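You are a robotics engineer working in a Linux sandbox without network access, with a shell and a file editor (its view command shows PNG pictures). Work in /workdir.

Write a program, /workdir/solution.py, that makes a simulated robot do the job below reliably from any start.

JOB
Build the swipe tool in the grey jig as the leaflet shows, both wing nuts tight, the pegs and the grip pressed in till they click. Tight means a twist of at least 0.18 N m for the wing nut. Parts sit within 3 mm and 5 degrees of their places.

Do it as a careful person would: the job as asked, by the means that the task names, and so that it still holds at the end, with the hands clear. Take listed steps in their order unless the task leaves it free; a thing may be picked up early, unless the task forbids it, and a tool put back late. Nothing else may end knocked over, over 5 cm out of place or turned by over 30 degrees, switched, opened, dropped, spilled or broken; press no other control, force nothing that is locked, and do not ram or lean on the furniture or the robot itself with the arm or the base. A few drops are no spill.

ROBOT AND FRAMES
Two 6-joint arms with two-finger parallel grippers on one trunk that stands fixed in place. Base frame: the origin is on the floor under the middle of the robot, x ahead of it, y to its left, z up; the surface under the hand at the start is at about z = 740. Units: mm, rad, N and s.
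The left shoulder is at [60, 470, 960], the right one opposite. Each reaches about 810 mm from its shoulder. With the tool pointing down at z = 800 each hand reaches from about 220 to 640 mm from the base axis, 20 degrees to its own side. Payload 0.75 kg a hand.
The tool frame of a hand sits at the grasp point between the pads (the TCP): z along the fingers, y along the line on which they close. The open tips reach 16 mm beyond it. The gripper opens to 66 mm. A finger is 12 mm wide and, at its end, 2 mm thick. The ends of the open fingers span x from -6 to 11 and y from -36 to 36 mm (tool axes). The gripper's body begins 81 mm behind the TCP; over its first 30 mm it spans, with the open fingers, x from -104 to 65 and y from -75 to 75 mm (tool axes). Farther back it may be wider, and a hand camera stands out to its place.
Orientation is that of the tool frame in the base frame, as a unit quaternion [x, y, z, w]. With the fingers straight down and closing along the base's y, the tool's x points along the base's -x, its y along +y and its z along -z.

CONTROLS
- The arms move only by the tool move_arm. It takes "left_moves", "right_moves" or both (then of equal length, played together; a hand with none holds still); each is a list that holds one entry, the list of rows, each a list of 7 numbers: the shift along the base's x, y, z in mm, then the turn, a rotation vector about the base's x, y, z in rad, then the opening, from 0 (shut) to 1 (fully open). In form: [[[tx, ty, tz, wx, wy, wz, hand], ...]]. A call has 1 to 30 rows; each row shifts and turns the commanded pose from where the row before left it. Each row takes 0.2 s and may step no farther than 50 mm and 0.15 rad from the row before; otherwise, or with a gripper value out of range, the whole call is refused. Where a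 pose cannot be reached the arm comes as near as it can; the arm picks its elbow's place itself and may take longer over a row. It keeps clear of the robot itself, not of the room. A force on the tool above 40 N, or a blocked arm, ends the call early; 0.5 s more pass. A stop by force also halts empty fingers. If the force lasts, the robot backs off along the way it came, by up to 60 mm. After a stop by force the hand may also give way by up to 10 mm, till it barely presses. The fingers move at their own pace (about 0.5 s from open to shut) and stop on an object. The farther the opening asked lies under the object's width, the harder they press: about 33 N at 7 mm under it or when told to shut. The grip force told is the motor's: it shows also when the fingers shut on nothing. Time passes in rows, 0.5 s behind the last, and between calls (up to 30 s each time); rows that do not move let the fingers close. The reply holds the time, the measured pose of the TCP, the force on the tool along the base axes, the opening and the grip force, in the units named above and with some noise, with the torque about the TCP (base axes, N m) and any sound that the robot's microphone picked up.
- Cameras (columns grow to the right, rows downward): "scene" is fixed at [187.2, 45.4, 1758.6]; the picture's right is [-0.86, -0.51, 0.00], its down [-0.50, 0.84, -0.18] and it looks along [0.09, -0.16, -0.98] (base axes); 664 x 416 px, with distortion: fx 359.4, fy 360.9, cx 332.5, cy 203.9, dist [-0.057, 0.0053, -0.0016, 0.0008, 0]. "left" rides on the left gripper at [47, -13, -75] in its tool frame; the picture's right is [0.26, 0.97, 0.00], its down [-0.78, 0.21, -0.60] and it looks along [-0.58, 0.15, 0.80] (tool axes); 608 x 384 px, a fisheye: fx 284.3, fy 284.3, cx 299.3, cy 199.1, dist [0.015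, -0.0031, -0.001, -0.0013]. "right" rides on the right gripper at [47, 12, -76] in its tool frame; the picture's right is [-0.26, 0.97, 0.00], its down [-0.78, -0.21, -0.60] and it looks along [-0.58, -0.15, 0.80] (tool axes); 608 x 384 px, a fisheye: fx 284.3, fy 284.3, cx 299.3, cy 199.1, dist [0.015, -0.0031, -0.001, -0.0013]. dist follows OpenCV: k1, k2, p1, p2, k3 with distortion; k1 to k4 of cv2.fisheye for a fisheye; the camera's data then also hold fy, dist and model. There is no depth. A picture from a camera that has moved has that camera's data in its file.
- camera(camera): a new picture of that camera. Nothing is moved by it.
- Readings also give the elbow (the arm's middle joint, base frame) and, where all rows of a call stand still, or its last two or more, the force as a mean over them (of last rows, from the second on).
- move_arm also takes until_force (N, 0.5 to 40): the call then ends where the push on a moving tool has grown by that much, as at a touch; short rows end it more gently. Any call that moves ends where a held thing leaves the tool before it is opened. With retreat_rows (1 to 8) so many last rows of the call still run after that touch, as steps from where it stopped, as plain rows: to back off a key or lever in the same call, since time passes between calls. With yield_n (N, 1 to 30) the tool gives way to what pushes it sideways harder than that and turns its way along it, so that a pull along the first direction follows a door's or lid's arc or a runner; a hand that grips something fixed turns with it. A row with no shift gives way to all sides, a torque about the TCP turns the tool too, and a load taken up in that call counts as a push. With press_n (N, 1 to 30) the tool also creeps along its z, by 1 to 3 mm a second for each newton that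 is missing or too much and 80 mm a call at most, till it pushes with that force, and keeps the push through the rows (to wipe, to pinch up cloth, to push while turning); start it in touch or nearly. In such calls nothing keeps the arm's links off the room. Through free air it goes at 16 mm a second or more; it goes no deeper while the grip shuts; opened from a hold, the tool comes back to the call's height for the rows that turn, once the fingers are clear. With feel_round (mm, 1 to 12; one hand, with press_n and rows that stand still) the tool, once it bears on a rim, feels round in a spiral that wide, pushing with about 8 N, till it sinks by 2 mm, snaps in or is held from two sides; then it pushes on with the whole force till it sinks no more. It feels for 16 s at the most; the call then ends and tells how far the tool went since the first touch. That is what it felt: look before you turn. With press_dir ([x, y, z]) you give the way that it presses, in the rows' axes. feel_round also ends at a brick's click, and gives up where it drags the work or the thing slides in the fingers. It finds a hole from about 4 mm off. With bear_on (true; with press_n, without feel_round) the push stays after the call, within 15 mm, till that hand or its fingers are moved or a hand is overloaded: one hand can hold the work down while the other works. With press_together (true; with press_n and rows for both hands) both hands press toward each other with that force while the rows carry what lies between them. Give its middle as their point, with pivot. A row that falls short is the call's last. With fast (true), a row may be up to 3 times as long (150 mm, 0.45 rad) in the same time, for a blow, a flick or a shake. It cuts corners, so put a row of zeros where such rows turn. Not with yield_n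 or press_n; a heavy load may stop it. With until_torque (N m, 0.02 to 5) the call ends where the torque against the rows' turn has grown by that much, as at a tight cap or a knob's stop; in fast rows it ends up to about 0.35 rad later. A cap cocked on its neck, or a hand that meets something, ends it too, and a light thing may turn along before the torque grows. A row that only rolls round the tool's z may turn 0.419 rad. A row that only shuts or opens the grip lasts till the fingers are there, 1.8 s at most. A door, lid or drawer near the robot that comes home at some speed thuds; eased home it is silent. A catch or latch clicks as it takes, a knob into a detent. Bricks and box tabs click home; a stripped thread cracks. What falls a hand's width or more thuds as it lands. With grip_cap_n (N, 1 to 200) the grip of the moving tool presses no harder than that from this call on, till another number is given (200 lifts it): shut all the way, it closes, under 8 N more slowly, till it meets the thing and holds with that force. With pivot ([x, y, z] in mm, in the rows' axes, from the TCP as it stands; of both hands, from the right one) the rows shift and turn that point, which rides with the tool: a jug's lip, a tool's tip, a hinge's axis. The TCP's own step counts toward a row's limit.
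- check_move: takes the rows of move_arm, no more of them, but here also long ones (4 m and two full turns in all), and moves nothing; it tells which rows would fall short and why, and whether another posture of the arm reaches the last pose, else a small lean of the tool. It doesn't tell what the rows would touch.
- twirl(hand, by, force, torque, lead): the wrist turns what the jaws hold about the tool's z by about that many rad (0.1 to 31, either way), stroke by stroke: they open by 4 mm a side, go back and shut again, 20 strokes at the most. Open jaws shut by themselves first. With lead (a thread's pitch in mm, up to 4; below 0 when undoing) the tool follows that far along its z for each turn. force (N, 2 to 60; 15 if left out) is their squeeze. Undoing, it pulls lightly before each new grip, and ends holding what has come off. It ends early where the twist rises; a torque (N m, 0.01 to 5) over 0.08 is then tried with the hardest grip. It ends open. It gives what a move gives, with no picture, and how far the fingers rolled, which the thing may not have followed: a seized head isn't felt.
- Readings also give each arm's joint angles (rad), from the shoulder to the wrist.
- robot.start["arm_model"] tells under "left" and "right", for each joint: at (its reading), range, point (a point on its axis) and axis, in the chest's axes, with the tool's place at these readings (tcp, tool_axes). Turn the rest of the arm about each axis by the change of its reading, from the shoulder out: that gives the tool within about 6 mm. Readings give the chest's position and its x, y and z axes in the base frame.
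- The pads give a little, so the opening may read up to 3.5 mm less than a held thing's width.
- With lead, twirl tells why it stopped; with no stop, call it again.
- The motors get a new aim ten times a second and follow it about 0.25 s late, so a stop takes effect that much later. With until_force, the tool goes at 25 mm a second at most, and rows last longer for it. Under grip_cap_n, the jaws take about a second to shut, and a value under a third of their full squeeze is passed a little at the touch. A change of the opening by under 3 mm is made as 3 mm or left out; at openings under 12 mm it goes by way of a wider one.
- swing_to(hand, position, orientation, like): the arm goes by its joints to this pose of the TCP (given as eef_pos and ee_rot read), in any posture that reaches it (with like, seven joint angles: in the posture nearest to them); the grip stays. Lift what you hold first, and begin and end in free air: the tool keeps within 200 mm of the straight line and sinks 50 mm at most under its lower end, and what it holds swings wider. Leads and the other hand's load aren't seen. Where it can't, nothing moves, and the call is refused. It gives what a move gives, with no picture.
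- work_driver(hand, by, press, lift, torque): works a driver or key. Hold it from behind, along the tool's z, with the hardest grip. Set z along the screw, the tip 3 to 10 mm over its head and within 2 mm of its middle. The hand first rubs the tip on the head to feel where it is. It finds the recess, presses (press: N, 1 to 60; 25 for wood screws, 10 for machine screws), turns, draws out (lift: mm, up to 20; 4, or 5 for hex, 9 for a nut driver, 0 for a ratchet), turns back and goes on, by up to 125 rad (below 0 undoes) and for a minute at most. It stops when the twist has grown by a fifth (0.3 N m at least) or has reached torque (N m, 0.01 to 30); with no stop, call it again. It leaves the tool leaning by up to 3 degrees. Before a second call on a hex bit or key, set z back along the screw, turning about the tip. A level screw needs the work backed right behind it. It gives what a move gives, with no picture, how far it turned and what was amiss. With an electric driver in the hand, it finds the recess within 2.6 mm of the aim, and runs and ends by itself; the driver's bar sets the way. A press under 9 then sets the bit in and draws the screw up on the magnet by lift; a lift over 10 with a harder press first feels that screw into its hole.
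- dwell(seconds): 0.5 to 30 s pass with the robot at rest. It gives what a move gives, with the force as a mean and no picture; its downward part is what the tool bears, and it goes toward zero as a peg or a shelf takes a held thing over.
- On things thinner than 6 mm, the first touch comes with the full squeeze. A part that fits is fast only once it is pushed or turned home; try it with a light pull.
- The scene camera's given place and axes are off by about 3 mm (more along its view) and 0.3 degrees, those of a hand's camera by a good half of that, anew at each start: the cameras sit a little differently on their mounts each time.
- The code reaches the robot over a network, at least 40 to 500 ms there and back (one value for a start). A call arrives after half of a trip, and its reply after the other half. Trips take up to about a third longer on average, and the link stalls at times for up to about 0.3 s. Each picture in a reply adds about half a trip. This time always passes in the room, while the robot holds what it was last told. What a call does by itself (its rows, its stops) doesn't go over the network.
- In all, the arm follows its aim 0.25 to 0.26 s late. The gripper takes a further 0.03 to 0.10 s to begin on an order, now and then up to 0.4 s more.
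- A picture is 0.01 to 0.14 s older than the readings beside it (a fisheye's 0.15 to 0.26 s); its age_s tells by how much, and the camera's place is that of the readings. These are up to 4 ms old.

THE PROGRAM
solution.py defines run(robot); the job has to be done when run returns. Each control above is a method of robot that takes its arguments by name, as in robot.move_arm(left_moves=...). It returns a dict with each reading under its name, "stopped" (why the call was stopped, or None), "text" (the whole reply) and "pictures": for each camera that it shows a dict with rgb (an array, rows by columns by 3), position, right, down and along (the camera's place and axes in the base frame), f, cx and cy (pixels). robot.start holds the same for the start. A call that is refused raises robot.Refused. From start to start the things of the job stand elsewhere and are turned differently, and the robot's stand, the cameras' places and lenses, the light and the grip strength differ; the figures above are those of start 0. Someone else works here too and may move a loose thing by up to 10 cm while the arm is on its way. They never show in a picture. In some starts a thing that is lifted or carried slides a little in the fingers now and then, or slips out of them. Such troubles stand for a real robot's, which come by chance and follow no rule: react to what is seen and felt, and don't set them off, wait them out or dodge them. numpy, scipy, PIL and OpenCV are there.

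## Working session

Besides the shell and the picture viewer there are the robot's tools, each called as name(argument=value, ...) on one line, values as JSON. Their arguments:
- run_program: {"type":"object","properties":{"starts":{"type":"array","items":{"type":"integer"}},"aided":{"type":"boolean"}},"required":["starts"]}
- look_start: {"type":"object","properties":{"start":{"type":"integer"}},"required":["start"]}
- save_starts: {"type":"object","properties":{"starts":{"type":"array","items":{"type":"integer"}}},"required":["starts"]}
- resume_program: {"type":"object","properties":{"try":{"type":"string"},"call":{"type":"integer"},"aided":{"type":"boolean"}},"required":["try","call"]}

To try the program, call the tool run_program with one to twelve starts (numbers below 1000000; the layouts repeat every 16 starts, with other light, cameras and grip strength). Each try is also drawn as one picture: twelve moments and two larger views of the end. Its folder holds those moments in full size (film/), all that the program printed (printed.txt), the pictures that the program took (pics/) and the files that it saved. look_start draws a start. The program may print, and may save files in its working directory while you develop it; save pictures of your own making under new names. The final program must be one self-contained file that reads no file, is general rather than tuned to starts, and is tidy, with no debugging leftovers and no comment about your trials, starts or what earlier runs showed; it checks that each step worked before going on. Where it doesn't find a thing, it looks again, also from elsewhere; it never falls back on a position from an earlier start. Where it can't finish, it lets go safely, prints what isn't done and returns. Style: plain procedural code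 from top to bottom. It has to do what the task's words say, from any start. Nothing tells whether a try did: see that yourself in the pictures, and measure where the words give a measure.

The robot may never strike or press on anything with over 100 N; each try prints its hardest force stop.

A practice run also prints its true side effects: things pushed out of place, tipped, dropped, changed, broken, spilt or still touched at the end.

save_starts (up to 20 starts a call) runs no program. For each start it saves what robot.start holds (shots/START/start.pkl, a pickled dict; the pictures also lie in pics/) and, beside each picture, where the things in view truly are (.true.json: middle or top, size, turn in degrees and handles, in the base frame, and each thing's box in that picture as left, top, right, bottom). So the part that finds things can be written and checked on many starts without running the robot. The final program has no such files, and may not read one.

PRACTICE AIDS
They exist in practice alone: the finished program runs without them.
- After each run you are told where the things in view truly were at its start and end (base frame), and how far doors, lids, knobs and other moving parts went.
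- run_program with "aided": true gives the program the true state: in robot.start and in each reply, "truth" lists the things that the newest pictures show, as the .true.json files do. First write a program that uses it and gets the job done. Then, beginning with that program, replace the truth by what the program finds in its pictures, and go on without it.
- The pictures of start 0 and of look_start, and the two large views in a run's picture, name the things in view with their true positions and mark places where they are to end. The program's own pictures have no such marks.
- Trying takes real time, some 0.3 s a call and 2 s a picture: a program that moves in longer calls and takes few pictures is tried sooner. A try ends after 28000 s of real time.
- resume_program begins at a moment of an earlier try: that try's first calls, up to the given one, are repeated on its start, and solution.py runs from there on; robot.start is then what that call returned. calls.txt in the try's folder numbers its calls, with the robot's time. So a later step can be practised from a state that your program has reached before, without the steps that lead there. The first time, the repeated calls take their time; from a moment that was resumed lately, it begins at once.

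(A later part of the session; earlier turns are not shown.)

```bash
cd /workdir/dev; cat src/40_calib.py src/42_search.py src/45_find.py src/50_move.py
```

```text
# ---------------------------------------------------------------- calibration on the jig

LOCAL_RANGE = 1.0
LOCAL_SPREAD = np.array([0.3, 0.4, 0.5, 0.8, 0.8, 0.8]) * 1e-3
JIG_STATES, PADDLE_STATES = np.arange(48, 52), np.arange(52, 55)


def start_calibration():
    """State: per arm joint offsets, camera mount, local offsets and footing; the jig; the paddle."""
    arm = np.r_[0.03, 0.03, 0.04, 0.06, 0.06, 0.06, [1.5] * 3, [0.004] * 3, LOCAL_SPREAD, 4, 4, 3,
                0.007, 0.007, 0.001]
    world.state = np.zeros(55)
    world.covariance = np.diag(np.r_[arm, arm, 100, 100, 0.1, 1.0, 0.3, 0.3, 0.003] ** 2)


def jig_pose():
    x, y, z, yaw = world.state[JIG_STATES]
    return pose(rot(yaw * Z), (x, y, z))


def paddle_pose():
    x, y, yaw = world.state[PADDLE_STATES]
    return jig_pose() @ pose(rot(yaw * Z), (x, y, 0))


def lens_in_hand(arm):
    return arm.mount @ small(world.state[arm.states[6:12]])


def aim_view(view):
    """Sets the view's true pose from the calibration; returns its twist per state."""
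    arm = view.arm
    nominal, twists = chain(arm, view.reading + offsets(arm, view.reading))
    view.tool, twists = footing(arm) @ nominal, adjoint(footing(arm)) @ twists
    view.pose = view.tool @ lens_in_hand(arm)
    view.covers = covers(view)
    derivative = np.zeros((6, 55))
    derivative[:, arm.states] = np.c_[twists, adjoint(view.pose), twists, adjoint(shift(*arm.shoulder))]
    return derivative


def sighting(view, shape):
    """Expected pose of the jig or paddle, and its own-frame twist per state as the camera sees it."""
    derivative = -aim_view(view)
    T = jig_pose() if shape is JIG else paddle_pose()
    derivative[:, JIG_STATES] = adjoint(pose(position=jig_pose()[:3, 3]))[:, [0, 1, 2, 5]]
    if shape is PADDLE:
        derivative[:, PADDLE_STATES] = adjoint(T)[:, [0, 1, 5]]
    return T, adjoint(inv(T)) @ derivative


def absorb(view, shape, found):
    """Iterated Kalman update from a fit of the jig or paddle; far-off fits are dropped."""
    seen, before, P = inv(view.pose) @ found.pose, world.state.copy(), world.covariance
    noise = np.linalg.inv(found.information + 1e-6 * np.eye(6)) + np.diag([0.1] * 3 + [5e-4] * 3) ** 2
    for _ in range(3):
        T, H = sighting(view, shape)
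        miss = gap(inv(T) @ view.pose @ seen, np.eye(4)) + H @ (world.state - before)
        surprise = np.linalg.inv(H @ P @ H.T + noise)
        world.state = before + P @ H.T @ surprise @ miss
    accepted = miss @ surprise @ miss < 40
    view.log.append((int(found.count), round(float(found.share), 2), round(float(miss @ surprise @ miss), 1)))  # DBG
    if accepted:
        P = P - P @ H.T @ surprise @ H @ P
        world.covariance = (P + P.T) / 2
    else:
        world.state = before
    aim_view(view)
    return accepted


def calibrate(view):
    """Lets the paddle and jig in a view refine the calibration; tells whether they were seen."""
    arm, P = view.arm, world.covariance
    local = arm.states[12:18]
    fade = np.exp(-(np.linalg.norm(view.reading - arm.last_look) + 0.01) / LOCAL_RANGE)
    world.state[local] *= fade
    P[local] *= fade
    P[:, local] *= fade
    P[local, local] += (1 - fade ** 2) * LOCAL_SPREAD ** 2
    P[PADDLE_STATES, PADDLE_STATES] += np.array([0.03, 0.03, 3e-4]) ** 2
    arm.last_look, used = view.reading, False
    for shape in (PADDLE, JIG):
        T, H = sighting(view, shape)
        found = fit([view], shape, T, H @ world.covariance @ H.T + np.diag([0.5] * 3 + [0.003] * 3) ** 2, 20)
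        if found.count > 25 and found.share > 0.5:
            used |= absorb(view, shape, found)
    return used


def make_view(arm, picture):
    lens = np.r_[picture["f"], picture["fy"], picture["cx"], picture["cy"], picture["dist"]].tolist()
    view = Record(arm=arm, rgb=picture["rgb"].astype(np.float32), lens=lens, width=arm.width, reading=arm.reading, fields={})
    view.log = []  # DBG
    aim_view(view)
    return view


def look(arm):
    view = make_view(arm, world.robot.camera(camera=arm.name)["pictures"][arm.name])
    view.calibrated = arm.oriented and calibrate(view)
    keep(view)  # DBG
    return view


def pin_jig():
    """From here on the jig's place is taken as exact, and the arms are judged against it."""
    P = world.covariance
    world.covariance = P - P[:, JIG_STATES] @ np.linalg.solve(P[np.ix_(JIG_STATES, JIG_STATES)], P[JIG_STATES])
# ---------------------------------------------------------------- searching for a shape's pose

def blur(image, sigma):
    return cv2.GaussianBlur(image, (0, 0), sigma)


def brightness(colours):
    return cv2.transform(colours, np.full((1, 3), 1 / 3))


def edge_field(colours, valid, floor=1e-6):
    """Directions of a picture's edges as vectors of twice their angle, alike for faint and strong edges."""
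    colours = blur(colours, 0.7)
    level = blur(brightness(colours), 3)[..., None] + 30
    gx, gy = [cv2.Sobel(colours, -1, *way) / level for way in ((1, 0), (0, 1))]
    xx, yy, xy = [cv2.transform(product, np.ones((1, 3))) for product in (gx * gx, gy * gy, gx * gy)]
    power = xx + yy + 0.7 * blur(xx + yy, 2.5) + max(4 * np.median((xx + yy)[valid][::7]), floor)
    return np.dstack([valid * (xx - yy) / power, valid * 2 * xy / power])


def ridges(field, sigma):
    return blur(field, sigma) - blur(field, 2 * sigma + 2)


def agreement(view, sigma, points, tangents):
    """How well edge samples (x, y, z first, in the camera's frame) agree with the edges in the view."""
    if sigma not in view.fields:
        view.fields[sigma] = ridges(edge_field(view.rgb, free_pixels(view)), sigma) * free_pixels(view)[..., None]
    column, row = fisheye(view, *points)
    u, v = np.subtract(fisheye(view, *(points + 0.2 * tangents)), (column, row))
    a, b = np.moveaxis(cv2.remap(view.fields[sigma], column, row, cv2.INTER_NEAREST), -1, 0)
    return (a * (v * v - u * u) - 2 * b * u * v) / (u * u + v * v + 1e-9)


def rough_merits(views, shape, broods, sigma, samples=40):
    """Agreement of the shape's outline at broods of like poses, heedless of what hides it."""
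    total, counts = 0, 1
    for view in views:
        T = np.float32(inv(view.pose)[:3] @ broods)
        shown = outlining(shape.edges, -(T[:, 0, None, :, 3] @ T[:, 0, :, :3])[:, 0])
        count = shown.sum(1, keepdims=True)
        picks = count.cumsum()[:, None] - count * (np.arange(samples) + 0.5) / samples
        E = np.float32(shape.edges[shown.nonzero()[1][picks.astype(int)], :6]).swapaxes(1, 2)
        T = np.moveaxis(T, 2, 0)
        points, tangents = T[..., :3] @ E[:, :3] + T[..., 3:], T[..., :3] @ E[:, 3:]
        values = agreement(view, sigma, points.reshape(3, -1, samples), tangents.reshape(3, -1, samples))
        total, counts = total + count * values.mean(1).reshape(broods.shape[:2]), counts + count
    return total / np.sqrt(counts)


def judge(views, shape, found):
    """Adds to a fit how well its visible edges agree with the views: their mean, and a merit."""
    values = [np.zeros(1)]
    for view in views:
        E, T = visible_edges(view, shape, found.pose), inv(view.pose) @ found.pose
        if len(E):
            points, tangents = np.float32([apply(T, E[:, :3]).T, T[:3, :3] @ E[:, 3:6].T])[..., None]
            values.append(agreement(view, 0.6, points, tangents).ravel())
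    values = np.concatenate(values)
    found.match, found.merit = values.mean(), values.sum() / np.sqrt(len(values))
    return found


def search(views, shape, guesses, spread, count=12000):
    """Scatters poses round the guesses by the spread (own-frame twist), breeds the best, and fits the winners."""
    def breed(poses, copies, scale):
        twists = world.dice.normal(size=(len(poses), copies, 6)) * spread * scale
        return poses[:, None] @ small(twists * (np.arange(copies) > 0)[:, None])

    broods = breed(guesses, count // len(guesses), 1)
    poses, merits = broods.reshape(-1, 4, 4), rough_merits(views, shape, broods, 1.5).ravel()
    for kept, scale, sigma in ((100, 0.35, 1.5), (60, 0.3, 1.5), (40, 0.25, 1.5), (25, 0.2, 1), (18, 0.15, 1), (12, 0.1, 0.6)):
        broods = breed(poses[merits.argsort()[-kept:]], 30, scale)
        merits = rough_merits(views, shape, broods, sigma)
        poses, merits = broods[np.arange(kept), merits.argmax(1)], merits.max(1)
    fits = [judge(views, shape, fit(views, shape, T, np.diag(0.2 * spread) ** 2, 6)) for T in poses[merits.argsort()[-8:]]]
    return max(fits, key=lambda found: found.merit)
# ---------------------------------------------------------------- finding the jig

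def grid(low, high, height, scale):
    x, y = np.meshgrid(np.arange(low[0], high[0], scale), np.arange(low[1], high[1], scale))
    return np.stack([x, y, 0 * x + height], -1)


def plan_view(view, points):
    """The view's colours at a grid of points, and where they are valid."""
    uv = np.float32(pixels(view, points))
    return sample(view.rgb, uv), cv2.remap(np.uint8(free_pixels(view)), uv, None, cv2.INTER_NEAREST) > 0


def free_pixels(view):
    """Mask of the pixels that the hand's own fingers leave free."""
    if "free" in view.fields:
        return view.fields["free"]
    mask = np.uint8(in_frame(view, np.dstack(np.indices(view.rgb.shape[:2])[::-1]), 0))
    for shape, T, _ in finger_covers(view):
        for solid in shape.solids:
            dense = np.vstack([solid + (np.roll(solid, k, 0) - solid) * s
                               for k in range(1, len(solid)) for s in (0, 0.25, 0.5)])
            cv2.fillConvexPoly(mask, cv2.convexHull(pixels(view, apply(T, dense)).round().astype(np.int32)), 0)
    return view.fields.setdefault("free", cv2.erode(mask, np.ones((7, 7), np.uint8)) > 0)


def balanced(colours, valid):
    """Colours relative to the white of the table top."""
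    some = colours[valid][::5]
    return colours / np.median(some[some.sum(1) >= np.percentile(some.sum(1), 70)], 0)


def stencil(solids, yaw, half, scale):
    image = np.zeros((2 * half + 1,) * 2, np.float32)
    for solid in solids:
        corners = (solid @ turn(Z, yaw).T)[:, :2] / scale + half
        cv2.fillConvexPoly(image, cv2.convexHull(corners.round().astype(np.int32)), 1)
    return image


def spot_jig(view):
    """Looks for the wooden T on its grey plate anywhere in a view, and calibrates on it."""
    low, scale = np.array([150, -500]), 4
    colours, valid = plan_view(view, grid(low, (850, 500), TABLE + 18, scale))
    if valid.sum() < 500:
        return False
    r, g, b = np.moveaxis(balanced(colours, valid), -1, 0)
    warmth = (r - b) / (r + b + 0.05)
    wood = np.clip((warmth - 0.1) / 0.1, 0, 1) * valid
    grey = np.clip((0.8 - g) / 0.1, 0, 1) * np.clip((g - 0.2) / 0.1, 0, 1) * (valid - wood)
    guesses = []
    for yaw in range(0, 360, 6):
        paddle, plate = stencil(PADDLE.solids[:2], yaw, 52, scale), stencil(JIG.solids[:1], yaw, 52, scale)
        plate = (plate - paddle).clip(0)
        merit = cv2.filter2D((wood - grey).astype(np.float32), -1, paddle / paddle.sum() - plate / plate.sum(),
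                             borderType=cv2.BORDER_CONSTANT)
        guesses.append((merit.max(), yaw, *(low + scale * np.array(cv2.minMaxLoc(merit)[3]))))
    view.covers = finger_covers(view)
    fits = [fit([view], PADDLE, pose(turn(Z, yaw), (x, y, TABLE - JIG_FOOT)), np.diag([12] * 3 + [0.08] * 3) ** 2, 20)
            for _, yaw, x, y in sorted(guesses)[-3:]]
    fits = [fit([view], PADDLE, found.pose, np.diag([2] * 3 + [0.02] * 3) ** 2, 20) for found in fits]
    found = max(fits, key=lambda found: found.count * found.share)
    view.log.append((sorted(guesses)[-1], found.count, found.share))  # DBG
    if found.count < 90 or found.share < 0.75:
        return False
    if not world.jig_found:
        world.state[JIG_STATES] = *found.pose[:2, 3], TABLE - JIG_FOOT, np.radians(bearing(found.pose[:, 0]))
    used = absorb(view, PADDLE, found)
    world.jig_found |= used
    return used
# ---------------------------------------------------------------- getting about without collisions

TABLE_TOP = make_shape([box((-2000, 2000), (-2000, 2000), (TABLE - 500, TABLE))])
ROBOT_STAND = make_shape([box((-2000, 170), (-2000, 2000), (0, 870))])


def where(part):
    return tool(part.holder) @ part.in_hand if part.holder else part.pose


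def middle(part):
    return apply(where(part), part.kind.middle)


def fixtures():
    jig = [(JIG, jig_pose()), (PADDLE, paddle_pose())] if world.jig_found else []
    return jig + [(thing.shape, thing.pose) for thing in world.furniture]


def obstacles(but=None):
    parts = [(part.shape, part.pose) for part in world.parts if not part.holder and part is not but]
    return [(TABLE_TOP, np.eye(4)), (ROBOT_STAND, np.eye(4))] + fixtures() + parts


def distance(points, things):
    """Distance of each point from the nearest box of the things, up to 40 mm."""
    flat = np.ascontiguousarray(points.reshape(-1, 3).T, np.float32)
    result = np.full(flat.shape[1], 40.0)
    for shape, T in things:
        local = np.float32(T[:3, :3].T) @ (flat - np.float32(T[:3, 3:]))
        for centre, half in np.float32(shape.boxes)[..., None]:
            beyond = abs(local - centre) - half
            near = np.flatnonzero(beyond.max(0) < 40)
            beyond = beyond[:, near]
            result[near] = np.minimum(result[near], np.linalg.norm(beyond.clip(0), axis=0) + beyond.max(0).clip(None, 0))
    return result.reshape(points.shape[:-1])


def clearance(tools, opening, things, load=np.zeros((0, 3))):
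    """Room to spare round the hand, and the points of its load, at each of the tool poses."""
    points = np.vstack([FINGER_POINTS, FINGER_POINTS * (1, -1, 1), BODY_POINTS, load])
    side = np.r_[np.repeat([0.5, -0.5], len(FINGER_POINTS)), np.zeros(len(BODY_POINTS) + len(load))]
    need = 0.05 * (FINGERTIP[2] - points[:, 2]) * (np.arange(len(points)) < len(points) - len(load))
    points = points + (np.reshape(opening, (-1, 1)) * side)[..., None] * Y
    return (distance(points @ tools[:, :3, :3].swapaxes(1, 2) + tools[:, None, :3, 3], things) - need).min(1)


def ease(arm, tools, opening, things):
    """How comfortably the arm takes each tool pose, and gets there from above; below zero it cannot."""
    result = 40 * np.minimum(reach(arm, tools), reach(arm, raised(tools, 30)) + 0.05)
    result[(result < 0) | (tools[:, 2, 2] > -0.48)] = -np.inf
    reached, opening = result > 0, np.broadcast_to(opening, result.shape)
    for chunk in np.array_split(np.flatnonzero(reached), 1 + reached.sum() // 1000) if reached.any() else ():
        result[chunk] = np.minimum(result[chunk], 2 * clearance(tools[chunk], opening[chunk], things))
    return result


def load_points(arm):
    return apply(arm.held.in_hand, arm.held.shape.edges[::4, :3]) if arm.held else np.zeros((0, 3))


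def find_way(arm, T):
    """Joint angles that swing the arm to the tool pose T, raised and drawn in as far as is needed."""
    start, goal, things, best = true_angles(arm), angles_for(arm, T), obstacles(), (-10, None)
    for lift, pull in ((0, 0), (0.06, 0), (0.14, 0), (0.14, 0.3), (0.28, 0), (0.28, 0.4), (0.4, 0.8), (0.1, 0.8)):
        detour = np.array([0, -lift - 0.6 * pull, pull, 0, 0, 0])
        stops = [start, start + detour, goal + detour, goal] if lift else [start, goal]
        path = np.vstack([sweep(a, b) for a, b in zip(stops, stops[1:])])
        room = clearance(np.array([tool_at(arm, a) for a in [start, *path]]), arm.width, things, load_points(arm))
        spare = room.min() - min(14, room[0] - 0.5, room[-1] - 0.5)
        if len(room) > 8:
            spare = min(spare, room[3:-3].min() - 14)
        if spare > best[0]:
            best = spare, path
        if spare >= 0:
            break
    return best[1]


def travel(arm, T, aside=False):
    """Brings the tool to T, with the other arm out of the way."""
    for other in world.arms:
        if other is not arm and not other.parked and not aside:
            park(other)
    path = find_way(arm, T)
    if path is None:
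        raise Failed(f"the {arm.name} arm finds no free way")
    arm.bias, arm.landings, arm.parked = np.zeros(6), 0, aside
    drive(arm, path)


def gaze(arm, point, R, distance):
    """Tool pose of orientation R whose camera has the point in the free part of its picture."""
    lens = lens_in_hand(arm)
    return pose(R, point - R @ apply(lens, distance * unit(np.array([0, -0.3, 1]))))


def park(arm):
    travel(arm, pose(facing(0), (330, arm.side * 450, 980)), aside=True)


def outward(arm, point):
    return bearing(point - arm.shoulder)
```

```bash
cd /workdir/dev; cat src/55_survey.py src/60_grasp.py src/61_seats.py src/62_stock.py src/64_locate.py
```

```text
# ---------------------------------------------------------------- looking round

CALIBRATION_VIEWS = ((-40, 25, 0, 200), (-90, 10, 20, 180), (-150, -30, 0, 180), (150, -25, -10, 170),
                     (80, 10, -25, 170), (10, 45, 0, 160), (0, 0, 0, 150), (-20, 25, 25, 150))
BACKDROP = make_shape([box((0, 400), (-700, 700), (0, 330))])


def nearest_arm(point):
    return min(world.arms, key=lambda arm: np.linalg.norm(point[:3] - arm.shoulder))


def look_from(arm, tools):
    """Takes a picture from the first of the tool poses that is comfortable; None if there is none."""
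    set_fingers(arm, FULL_OPEN)
    fine = ease(arm, np.array(tools), arm.width, obstacles() + [(TABLE_TOP, shift(0, 0, 28))]) > 2
    for T in np.array(tools)[fine][:2]:
        if find_way(arm, T) is not None:
            travel(arm, T)
            return look(arm)
    return None


def find_jig(arm):
    """Brings the jig into two pictures, without trusting the arm's readings yet."""
    places = [(430, 0), (430, 150 * arm.side), (560, 0), (430, -150 * arm.side), (330, 0), (560, 200 * arm.side)]
    sightings = 0
    for k, place in enumerate(places):
        point = apply(jig_pose(), (-45, 0, 0)) if world.jig_found else np.r_[place, TABLE]
        view = look_from(arm, [gaze(arm, point, facing(outward(arm, point) + 25 * (k % 2), lean), 290 - 50 * sightings)
                               for lean in (15, 25, 35)])
        if view and spot_jig(view):
            sightings += 1
            world.furniture = [Record(shape=BACKDROP, pose=jig_pose() @ shift(60, 0, JIG_FOOT) @ spin(Y, 36))]
        if sightings == 2:
            arm.oriented = True
            return
    raise Failed(f"the {arm.name} camera does not find the jig with the paddle in it")


def calibrate_arm(arm):
    """Pictures of the jig from all sides show how the arm's readings are off."""
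    find_jig(arm)
    for yaw, lean, roll, distance in CALIBRATION_VIEWS:
        point = apply(jig_pose(), (-45, 0, 0))
        T = gaze(arm, point, facing(outward(arm, point) + yaw, lean, roll), distance)
        inward = unit((arm.shoulder - point) * (1, 1, 0))
        world.views += filter(None, [look_from(arm, [shift(*inward * back) @ T for back in range(0, 130, 10)])])


def survey(centre, spacing, columns):
    """Pictures from above of a grid of points on the table, three deep and so many to each side."""
    world.layers = {}
    for arm in world.arms[::-1]:
        for column in range(-columns, columns + 1):
            for row in (-1, 0, 1)[::1 if column % 2 else -1]:
                point = np.array([centre[0] + spacing * row, centre[1] + spacing * column * arm.side, TABLE])
                if nearest_arm(point) is arm and abs(point[1]) < 600:
                    tools = [gaze(arm, point, facing(outward(arm, point), lean), 140 + 0.65 * spacing)
                             for lean in range(-15, 40, 10)]
                    world.views += filter(None, [look_from(arm, tools)])


def close_ups(arm, point, distance=115, yaws=(0, -65, 65)):
    """Pictures of a point from several sides."""
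    views = [look_from(arm, [gaze(arm, point, facing(outward(arm, point) + yaw * share, lean), distance + more)
                             for more in (0, 14, 35, 70) for share in (1, 0.6, 0.3) for lean in (10, 20, 0, 30, 40, -10)])
             for yaw in yaws]
    return [view for view in views if view]
# ---------------------------------------------------------------- ways to hold each kind of part

def grasp_at(point, heading, lean, depth=3.0):
    """Tool pose, in a part's frame, that has the point between the pads, so deep behind their tips."""
    R = facing(heading, lean)
    return pose(R, point - R @ (FINGERTIP - depth * Z))


def reaching(point, heading, lean, below):
    """Such a grasp whose lowest corner reaches so far below the point."""
    return grasp_at(point, heading, lean, (below - 5 * abs(np.sin(np.radians(lean)))) / np.cos(np.radians(lean)))


def make_grasps(rows):
    """Rows of tool pose, width between the pads, and cost."""
    poses, widths, costs = map(np.array, zip(*rows))
    return Record(poses=poses, widths=widths, costs=costs)


def strip_grasps(shape, heft):
    """By the long edges; off the middle the weight twists the grip, and on a flat top little edge is left."""
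    (x, _, z), (half, _, _) = shape.boxes[0]
    return make_grasps((reaching((x, y, z), heading, lean, z + under), 2 * half + 1.8,
                        heft * abs(y) + (under < 0) * 8 / z + abs(lean) / 100)
                       for y in (0, -12, 12, -26, 26, -38, 38) for heading in (90, -90) for lean in range(-45, 56, 5)
                       for under in (4.5, -0.4))


def all_round(point, width):
    """Grasps that close along one line, from every side round it."""
    return [(grasp_at(point, heading, lean), width, 0) for heading in (0, 180) for lean in range(-180, 180, 5)]


def make_kind(name, shape, stands_out, levels, rests, lies=(), twins=(np.eye(4),), grasps=None, force=200, tips=(0,)):
    """Stands_out: a measure that is high on it in pictures. Levels: heights at which its outline is sought.
    Rests: how it lies on a flat top, the handiest way first; tips: slants from which it falls back to that.
    Lies: how else it may be found. Twins: turns that leave it looking the same."""
    points = np.vstack(shape.solids)
    seen = shape.edges[:, :3]
    middle = (seen.min(0) + seen.max(0)) / 2
    levers = np.sqrt((np.cross((seen - middle)[:, None], np.eye(3)) ** 2).sum(2).mean(0))
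    return Record(name=name, shape=shape, stands_out=stands_out, levels=levels, grasps=grasps, force=force, points=points,
                  middle=middle, levers=levers, long=np.ptp(seen, axis=0).max() > 60, along=np.eye(3)[levers.argmin()],
                  rests=rests, tips=tips,
                  lies=np.array([*rests, *lies]) @ shift(*-middle),
                  twins=shift(*middle) @ np.array(twins) @ shift(*-middle))


def plain(kind, T):
    """The twin of a pose that is most like the kind's resting poses."""
    twins = T @ kind.twins
    return twins[np.argmax(2 * twins[:, 2, 2] - twins[:, 2, 0])]


def spins(step, axis=Z):
    return np.array([spin(axis, degrees) for degrees in range(0, 360, step)])


def tinted(hue, tolerance, reach, darkest=0.2, brightest=3):
    """A measure of how much of a colour lies round each point of a picture."""
    def measure(colours):
        level = colours.mean(-1)
        off = np.linalg.norm(colours / (3 * level[..., None] + 1e-6) - np.divide(hue, sum(hue)), axis=-1)
        return blur(np.float32(np.exp(-0.5 * (off / tolerance) ** 2) * (level > darkest) * (level < brightest)), reach)
    return measure


def relief(colours):
    """Brightness of small uncoloured spots against their surroundings."""
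    light = (100 * np.log(colours.mean(-1).clip(0.08, 2)) + 180).clip(0, 255).astype(np.uint8)
    return (np.float32(light) - cv2.medianBlur(light, 25)).clip(-25, 25) * tinted((1, 1, 1), 0.06, 0.3)(colours)


def glinting(colours):
    return blur(abs(relief(colours)), 4.5)


def light_in_shade(colours):
    return blur(relief(colours).clip(0), 3) * blur(-relief(colours).clip(None, 0), 6)


UPRIGHT, LYING = np.eye(4), spin(Y, 90)
LEAFLET_KIND = make_kind("leaflet", LEAFLET, tinted((1, 1, 1), 0.05, 10), [7], [spin(Y, 36)])
LEAFLET_KIND.lies = np.array([shift(0, 0, -7) @ spin(Y, 36)])
BLOCK_KIND = make_kind("parts block", BLOCK, tinted((1, 0.8, 0.55), 0.05, 25), [14], [UPRIGHT])
SHEET_KIND = make_kind("sheet", SHEET, tinted((1, 0.33, 0.6), 0.1, 8), [7, 21], [UPRIGHT], [], spins(180, X),
                       strip_grasps(SHEET, 0.08), 10)
RUBBER_KIND = make_kind("rubber strip", RUBBER, tinted((1, 1, 1), 0.06, 4, 0, 0.36), [7, 21], [UPRIGHT], [], spins(180, X),
                        strip_grasps(RUBBER, 0.05), 15)
BAR_KIND = make_kind("clamp bar", BAR, tinted((1, 1, 1), 0.07, 4, 0.36), [7, 28], [UPRIGHT], [], spins(180, X),
                     strip_grasps(BAR, 0.25))
NUT_KIND = make_kind("wing nut", NUT, glinting, [7, 14, 21, 28], [UPRIGHT, LYING], [spin(Y, 65), spin(Y, 115)], spins(180),
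                     make_grasps(all_round((0, 0, 13), 32)), 20, (0, -20, 20, -34, 34))
PEG_KIND = make_kind("peg", PEG, light_in_shade, [7, 14, 21, 28], [LYING], [spin(Y, 70), spin(Y, 110), spin(Y, 180)], spins(2),
                     make_grasps(all_round((0, 0, 14), 14)))
GRIP_KIND = make_kind("grip", GRIP, tinted((0.33, 1, 1), 0.09, 6, 0.15), [14, 28], [UPRIGHT],
                      [spin(X, tip) for tip in (-35, 35, -90, 90, 180)], spins(180), make_grasps(
    (reaching((x, 0, 7), heading, lean, below), 26, abs(x) / 10 + abs(lean) / 50 + (5 - below) / 3)
    for x in (0, -20, 20, -34, 34) for heading in (0, 180) for lean in range(-40, 51, 10) for below in (4, 1.5)))
# ---------------------------------------------------------------- the leaflet's steps

def make_seat(name, kind, place, entry, release, turns, joints=((0, 0, 0),), snaps=False):
    """Place: in the paddle's frame. Entry, release: heights at which the part first touches, and is let go.
    Turns: ways round that it may go in. Joints: points of the part that have to match the paddle."""
    return Record(name=name, kind=kind, place=shift(*place), entry=entry, release=release, joints=joints, snaps=snaps,
                  goals=shift(*place[:2], release) @ turns)


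HOLES = ((0, -STUD, 0), (0, STUD, 0))
SEATS = [make_seat("sheet", SHEET_KIND, (0, 0, 0), STUD_TOP, 8, np.array([spin(Y, -tip) for tip in (0, 3, 6)]), (*HOLES, (30, 0, 0))),
         make_seat("rubber strip", RUBBER_KIND, (0, 0, 2), STUD_TOP, 10, spins(180), HOLES),
         make_seat("clamp bar", BAR_KIND, (0, 0, 5), STUD_TOP, 13, spins(180), HOLES),
         make_seat("first wing nut", NUT_KIND, (0, -STUD, 11), STUD_TOP, 18, spins(10)),
         make_seat("second wing nut", NUT_KIND, (0, STUD, 11), STUD_TOP, 18, spins(10)),
         make_seat("first peg", PEG_KIND, (0, -PEG_HOLE, 0), 7.6, 2, spins(10), snaps=True),
         make_seat("second peg", PEG_KIND, (0, PEG_HOLE, 0), 7.6, 2, spins(10), snaps=True),
         make_seat("grip", GRIP_KIND, (np.mean(GRIP_HOLES), 0, 0), 8, 2, spins(180), ((-32, 0, 0), (32, 0, 0)), True)]


def joints(part, seat):
    return apply(inv(paddle_pose()) @ where(part), seat.joints)


def height(part, seat):
    return joints(part, seat)[:, 2].max()


def engaged(part, seat):
    """Whether the part is on its studs or in its holes, if not yet home."""
    off = np.linalg.norm((joints(part, seat)[:, None] - apply(seat.place, seat.joints))[..., :2], axis=-1)
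    return off.min(1).max() < 3 and height(part, seat) < seat.release + 3.5 and where(part)[2, 2] > 0.9
# ---------------------------------------------------------------- finding the things on the table

GROUND, SCALE = np.array([(-260, -520), (330, 520)]), 1.25


def overhead(level):
    """The survey's views merged as seen from above, so high over the table: edge field and colours."""
    if level in world.layers:
        return world.layers[level]
    points = grid(*(jig_pose()[:2, 3] + GROUND), TABLE + level, SCALE)
    total, weights = np.zeros(points.shape[:2] + (5,), np.float32), np.full(points.shape[:2] + (1,), 1e-4, np.float32)
    for view in world.views:
        eye = view.pose[:3, 3]
        near = np.ix_(abs(points[:, 0, 1] - eye[1]) < 260, abs(points[0, :, 0] - eye[0]) < 260)
        colours, valid = plan_view(view, points[near])
        for thing in world.furniture:
            if thing.shape is LEAFLET:
                valid[valid] = ~hidden(points[near][valid], eye, LEAFLET, thing.pose, 0)
        if valid.sum() > 500:
            weight = np.float32(valid * unit(eye - points[near])[..., 2] ** 6)[..., None]
            total[near] += weight * np.dstack([edge_field(colours, valid, 0.01), balanced(colours, valid)])
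            weights[near] += weight
    world.layers[level] = Record(points=points, field=total[..., :2] / (weights + 0.02), colours=total[..., 2:] / weights)
    return world.layers[level]


def outline_stencil(kind, T):
    """Edge field of the kind as seen from above, for correlating."""
    E = kind.shape.edges[outlining(kind.shape.edges, apply(inv(T), 1e4 * Z))]
    cells, (u, v, _) = apply(T, E[:, :3])[:, :2] / SCALE, (E[:, 3:6] @ T[:3, :3].T).T
    half = int(abs(cells).max()) + 1
    stencil = np.zeros((2 * half + 1, 2 * half + 1, 2), np.float32)
    np.add.at(stencil, tuple((cells[:, ::-1].round().astype(int) + half).T), np.c_[v * v - u * u, -2 * u * v])
    return stencil / len(E)


def likely_places(kind, count):
    """Where the merged views look most like the kind: poses of its middle, and their scores."""
    step = np.degrees((4 if kind.long else 2) / kind.levers.max())
    headings = np.arange(-25, 25, step) if kind is LEAFLET_KIND else np.arange(0, 180 if kind.long else 360, step)
    best, merit = np.zeros(overhead(7).field.shape), 0
    for level in kind.levels:
        layer = overhead(level)
        weight = np.float32(kind.stands_out(layer.colours) * allowed(kind, layer.points))
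        field = cv2.split(ridges(layer.field, 1.5 if kind.long else 0.7))
        for T in kind.lies[:len(kind.rests)]:
            for heading in headings:
                stencil = cv2.split(outline_stencil(kind, spin(Z, heading) @ T))
                score = weight * sum(cv2.filter2D(a, -1, b) for a, b in zip(field, stencil))
                best[score > merit], merit = (level, heading), np.maximum(merit, score)
    if not kind.long:
        merit -= np.maximum(*[cv2.morphologyEx(merit, cv2.MORPH_OPEN, np.ones(size)) for size in ((1, 45), (45, 1))])
    places = []
    for _ in range(count):
        cell = np.unravel_index(merit.argmax(), merit.shape)
        places.append((shift(*layer.points[cell][:2], TABLE + best[cell][0]) @ spin(Z, best[cell][1]), merit[cell]))
        merit[np.linalg.norm(layer.points - layer.points[cell], axis=-1) < 16] = -1
    return places


def allowed(kind, points):
    """Where the middle of such a thing can be: the leaflet behind the jig, the block beside it, a part on something."""
    if kind is LEAFLET_KIND:
        return apply(inv(jig_pose()), points)[..., 0] > 40
    if kind.grasps is None:
        return distance(points * (1, 1, 0) + TABLE * Z, fixtures()) > 30
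    room = distance(points, obstacles())
    return room > -3 if kind.long else (room > 2) & (room < 12)


def best_views(point, count):
    """The survey's nearest and steepest views of a point."""
    def shows(view):
        uv = pixels(view, point)
        return in_frame(view, uv, 25) and free_pixels(view)[int(uv[1]), int(uv[0])]

    views = sorted(world.views, key=lambda view: np.linalg.norm((view.pose[:3, 3] - point) * (1, 1, 0.6)))
    views = list(filter(shows, views))[:count]
    for view in views:
        view.covers = covers(view)
    return views


def spread_of(kind, reach, turning):
    return np.r_[reach, reach, reach, np.minimum(turning, reach / kind.levers)]


def seek(kind, place, views, count=12000):
    """Best fit of the kind, however it lies, with its middle near the place."""
    turns, spread = spins(15), spread_of(kind, 3.5, 0.17)
    if kind is LEAFLET_KIND:
        turns, spread = np.array([shift(0, y, 0) for y in range(-200, 201, 10)]), spread * (1, 2, 1, 0.3, 0.3, 1)
    elif kind.long:
        slides = range(-21, 22, 7) if kind.grasps else [0]
        turns = np.vstack([spins(180) @ shift(*kind.along * slide) for slide in slides])
    return search(views, kind.shape, (place @ turns[:, None] @ kind.lies).reshape(-1, 4, 4), spread, count)


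def find(kind):
    """What may be things of the kind in the survey's views, the likeliest first."""
    leads = []
    for place, score in likely_places(kind, 4 if kind.long else 14):
        views = best_views(place[:3, 3], 8 if kind.long else 4)
        if views:
            found = seek(kind, place, views, 6000)
            leads.append(Record(kind=kind, shape=kind.shape, pose=plain(kind, found.pose), merit=found.merit,
                                rank=found.merit * max(score, 0) ** 0.4, holder=None, seat=None, fast=False))
    return sorted(leads, key=lambda lead: -(lead.merit if kind.long else lead.rank))
def locate(part, arm=None):
    """Takes close-ups of where the part is thought to be; tells whether it is there."""
    kind, part.seen_by = part.kind, arm or nearest_arm(middle(part))
    views = close_ups(part.seen_by, middle(part), 150 if kind.long else 115)
    if not views:
        return False
    best = search(views, part.shape, part.pose[None], spread_of(kind, 1.5, 0.1), 2000)
    for _ in range(2):
        place = shift(*apply(best.pose, kind.middle)) @ spin(Z, bearing(best.pose[:, 0]))
        best = max(best, seek(kind, place, views), key=lambda found: found.merit)
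    report_locate(part, best, views)  # DBG
    if best.match > 0.115:
        part.pose = plain(kind, best.pose)
    return best.match > 0.115


def gather(kind):
    """Adds what is missing of a kind to the stock, where the survey shows it and close-ups bear it out."""
    def is_new(lead):
        return all(np.linalg.norm(middle(lead) - middle(part)) > 12 for part in world.parts)

    missing, found = sum(seat.kind is kind for seat in SEATS) - sum(part.kind is kind for part in world.parts), []
    for lead in find(kind)[:2 + 2 * missing]:
        if len(found) < missing and is_new(lead) and locate(lead) and is_new(lead):
            found.append(lead)
            world.parts.append(lead)
    return found


def take_stock():
    """Surveys the table and finds the leaflet, the block, the parts, and the rest that the strips lie on."""
    survey(apply(jig_pose(), (-30, 0, 0)), 140, 3)
    world.furniture = [lead for lead in find(LEAFLET_KIND)[:1] if lead.merit > 3.5] or world.furniture
    world.layers = {}
    world.furniture += [lead for lead in find(BLOCK_KIND)[:1] if lead.merit > 6.5]
    strips = [part for kind in (SHEET_KIND, RUBBER_KIND, BAR_KIND) for part in gather(kind) if part.pose[2, 3] > TABLE + 15]
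    if strips:
        centre = np.mean([middle(part) for part in strips], 0)
        T = shift(*centre[:2], TABLE) @ spin(Z, bearing(strips[0].pose[:, 1]))
        found = fit(best_views(centre, 8), REST, T, doubt(T, 5, 0.3, 0.2, 1))
        world.furniture.append(Record(shape=REST, pose=found.pose, holder=None))
    for kind in (GRIP_KIND, NUT_KIND, PEG_KIND):
        gather(kind)


def hunt(kind, last_seen=None):
    """Looks for a missing part with new pictures: round where it was last seen, then all over the table."""
    everywhere = apply(jig_pose(), (-30, 0, 0)) + world.dice.uniform(-40, 40, 3)
    for area in [(last_seen, 85, 1), (everywhere, 120, 4)][last_seen is None:]:
        world.views = []
        survey(*area)
        for part in gather(kind):
            return part
    raise Failed(f"a {kind.name} is nowhere to be seen")


def confirm(part):
    """The part, located anew wherever it has got to."""
    if locate(part):
        return part
    world.parts.remove(part)
    return hunt(part.kind, middle(part))
```

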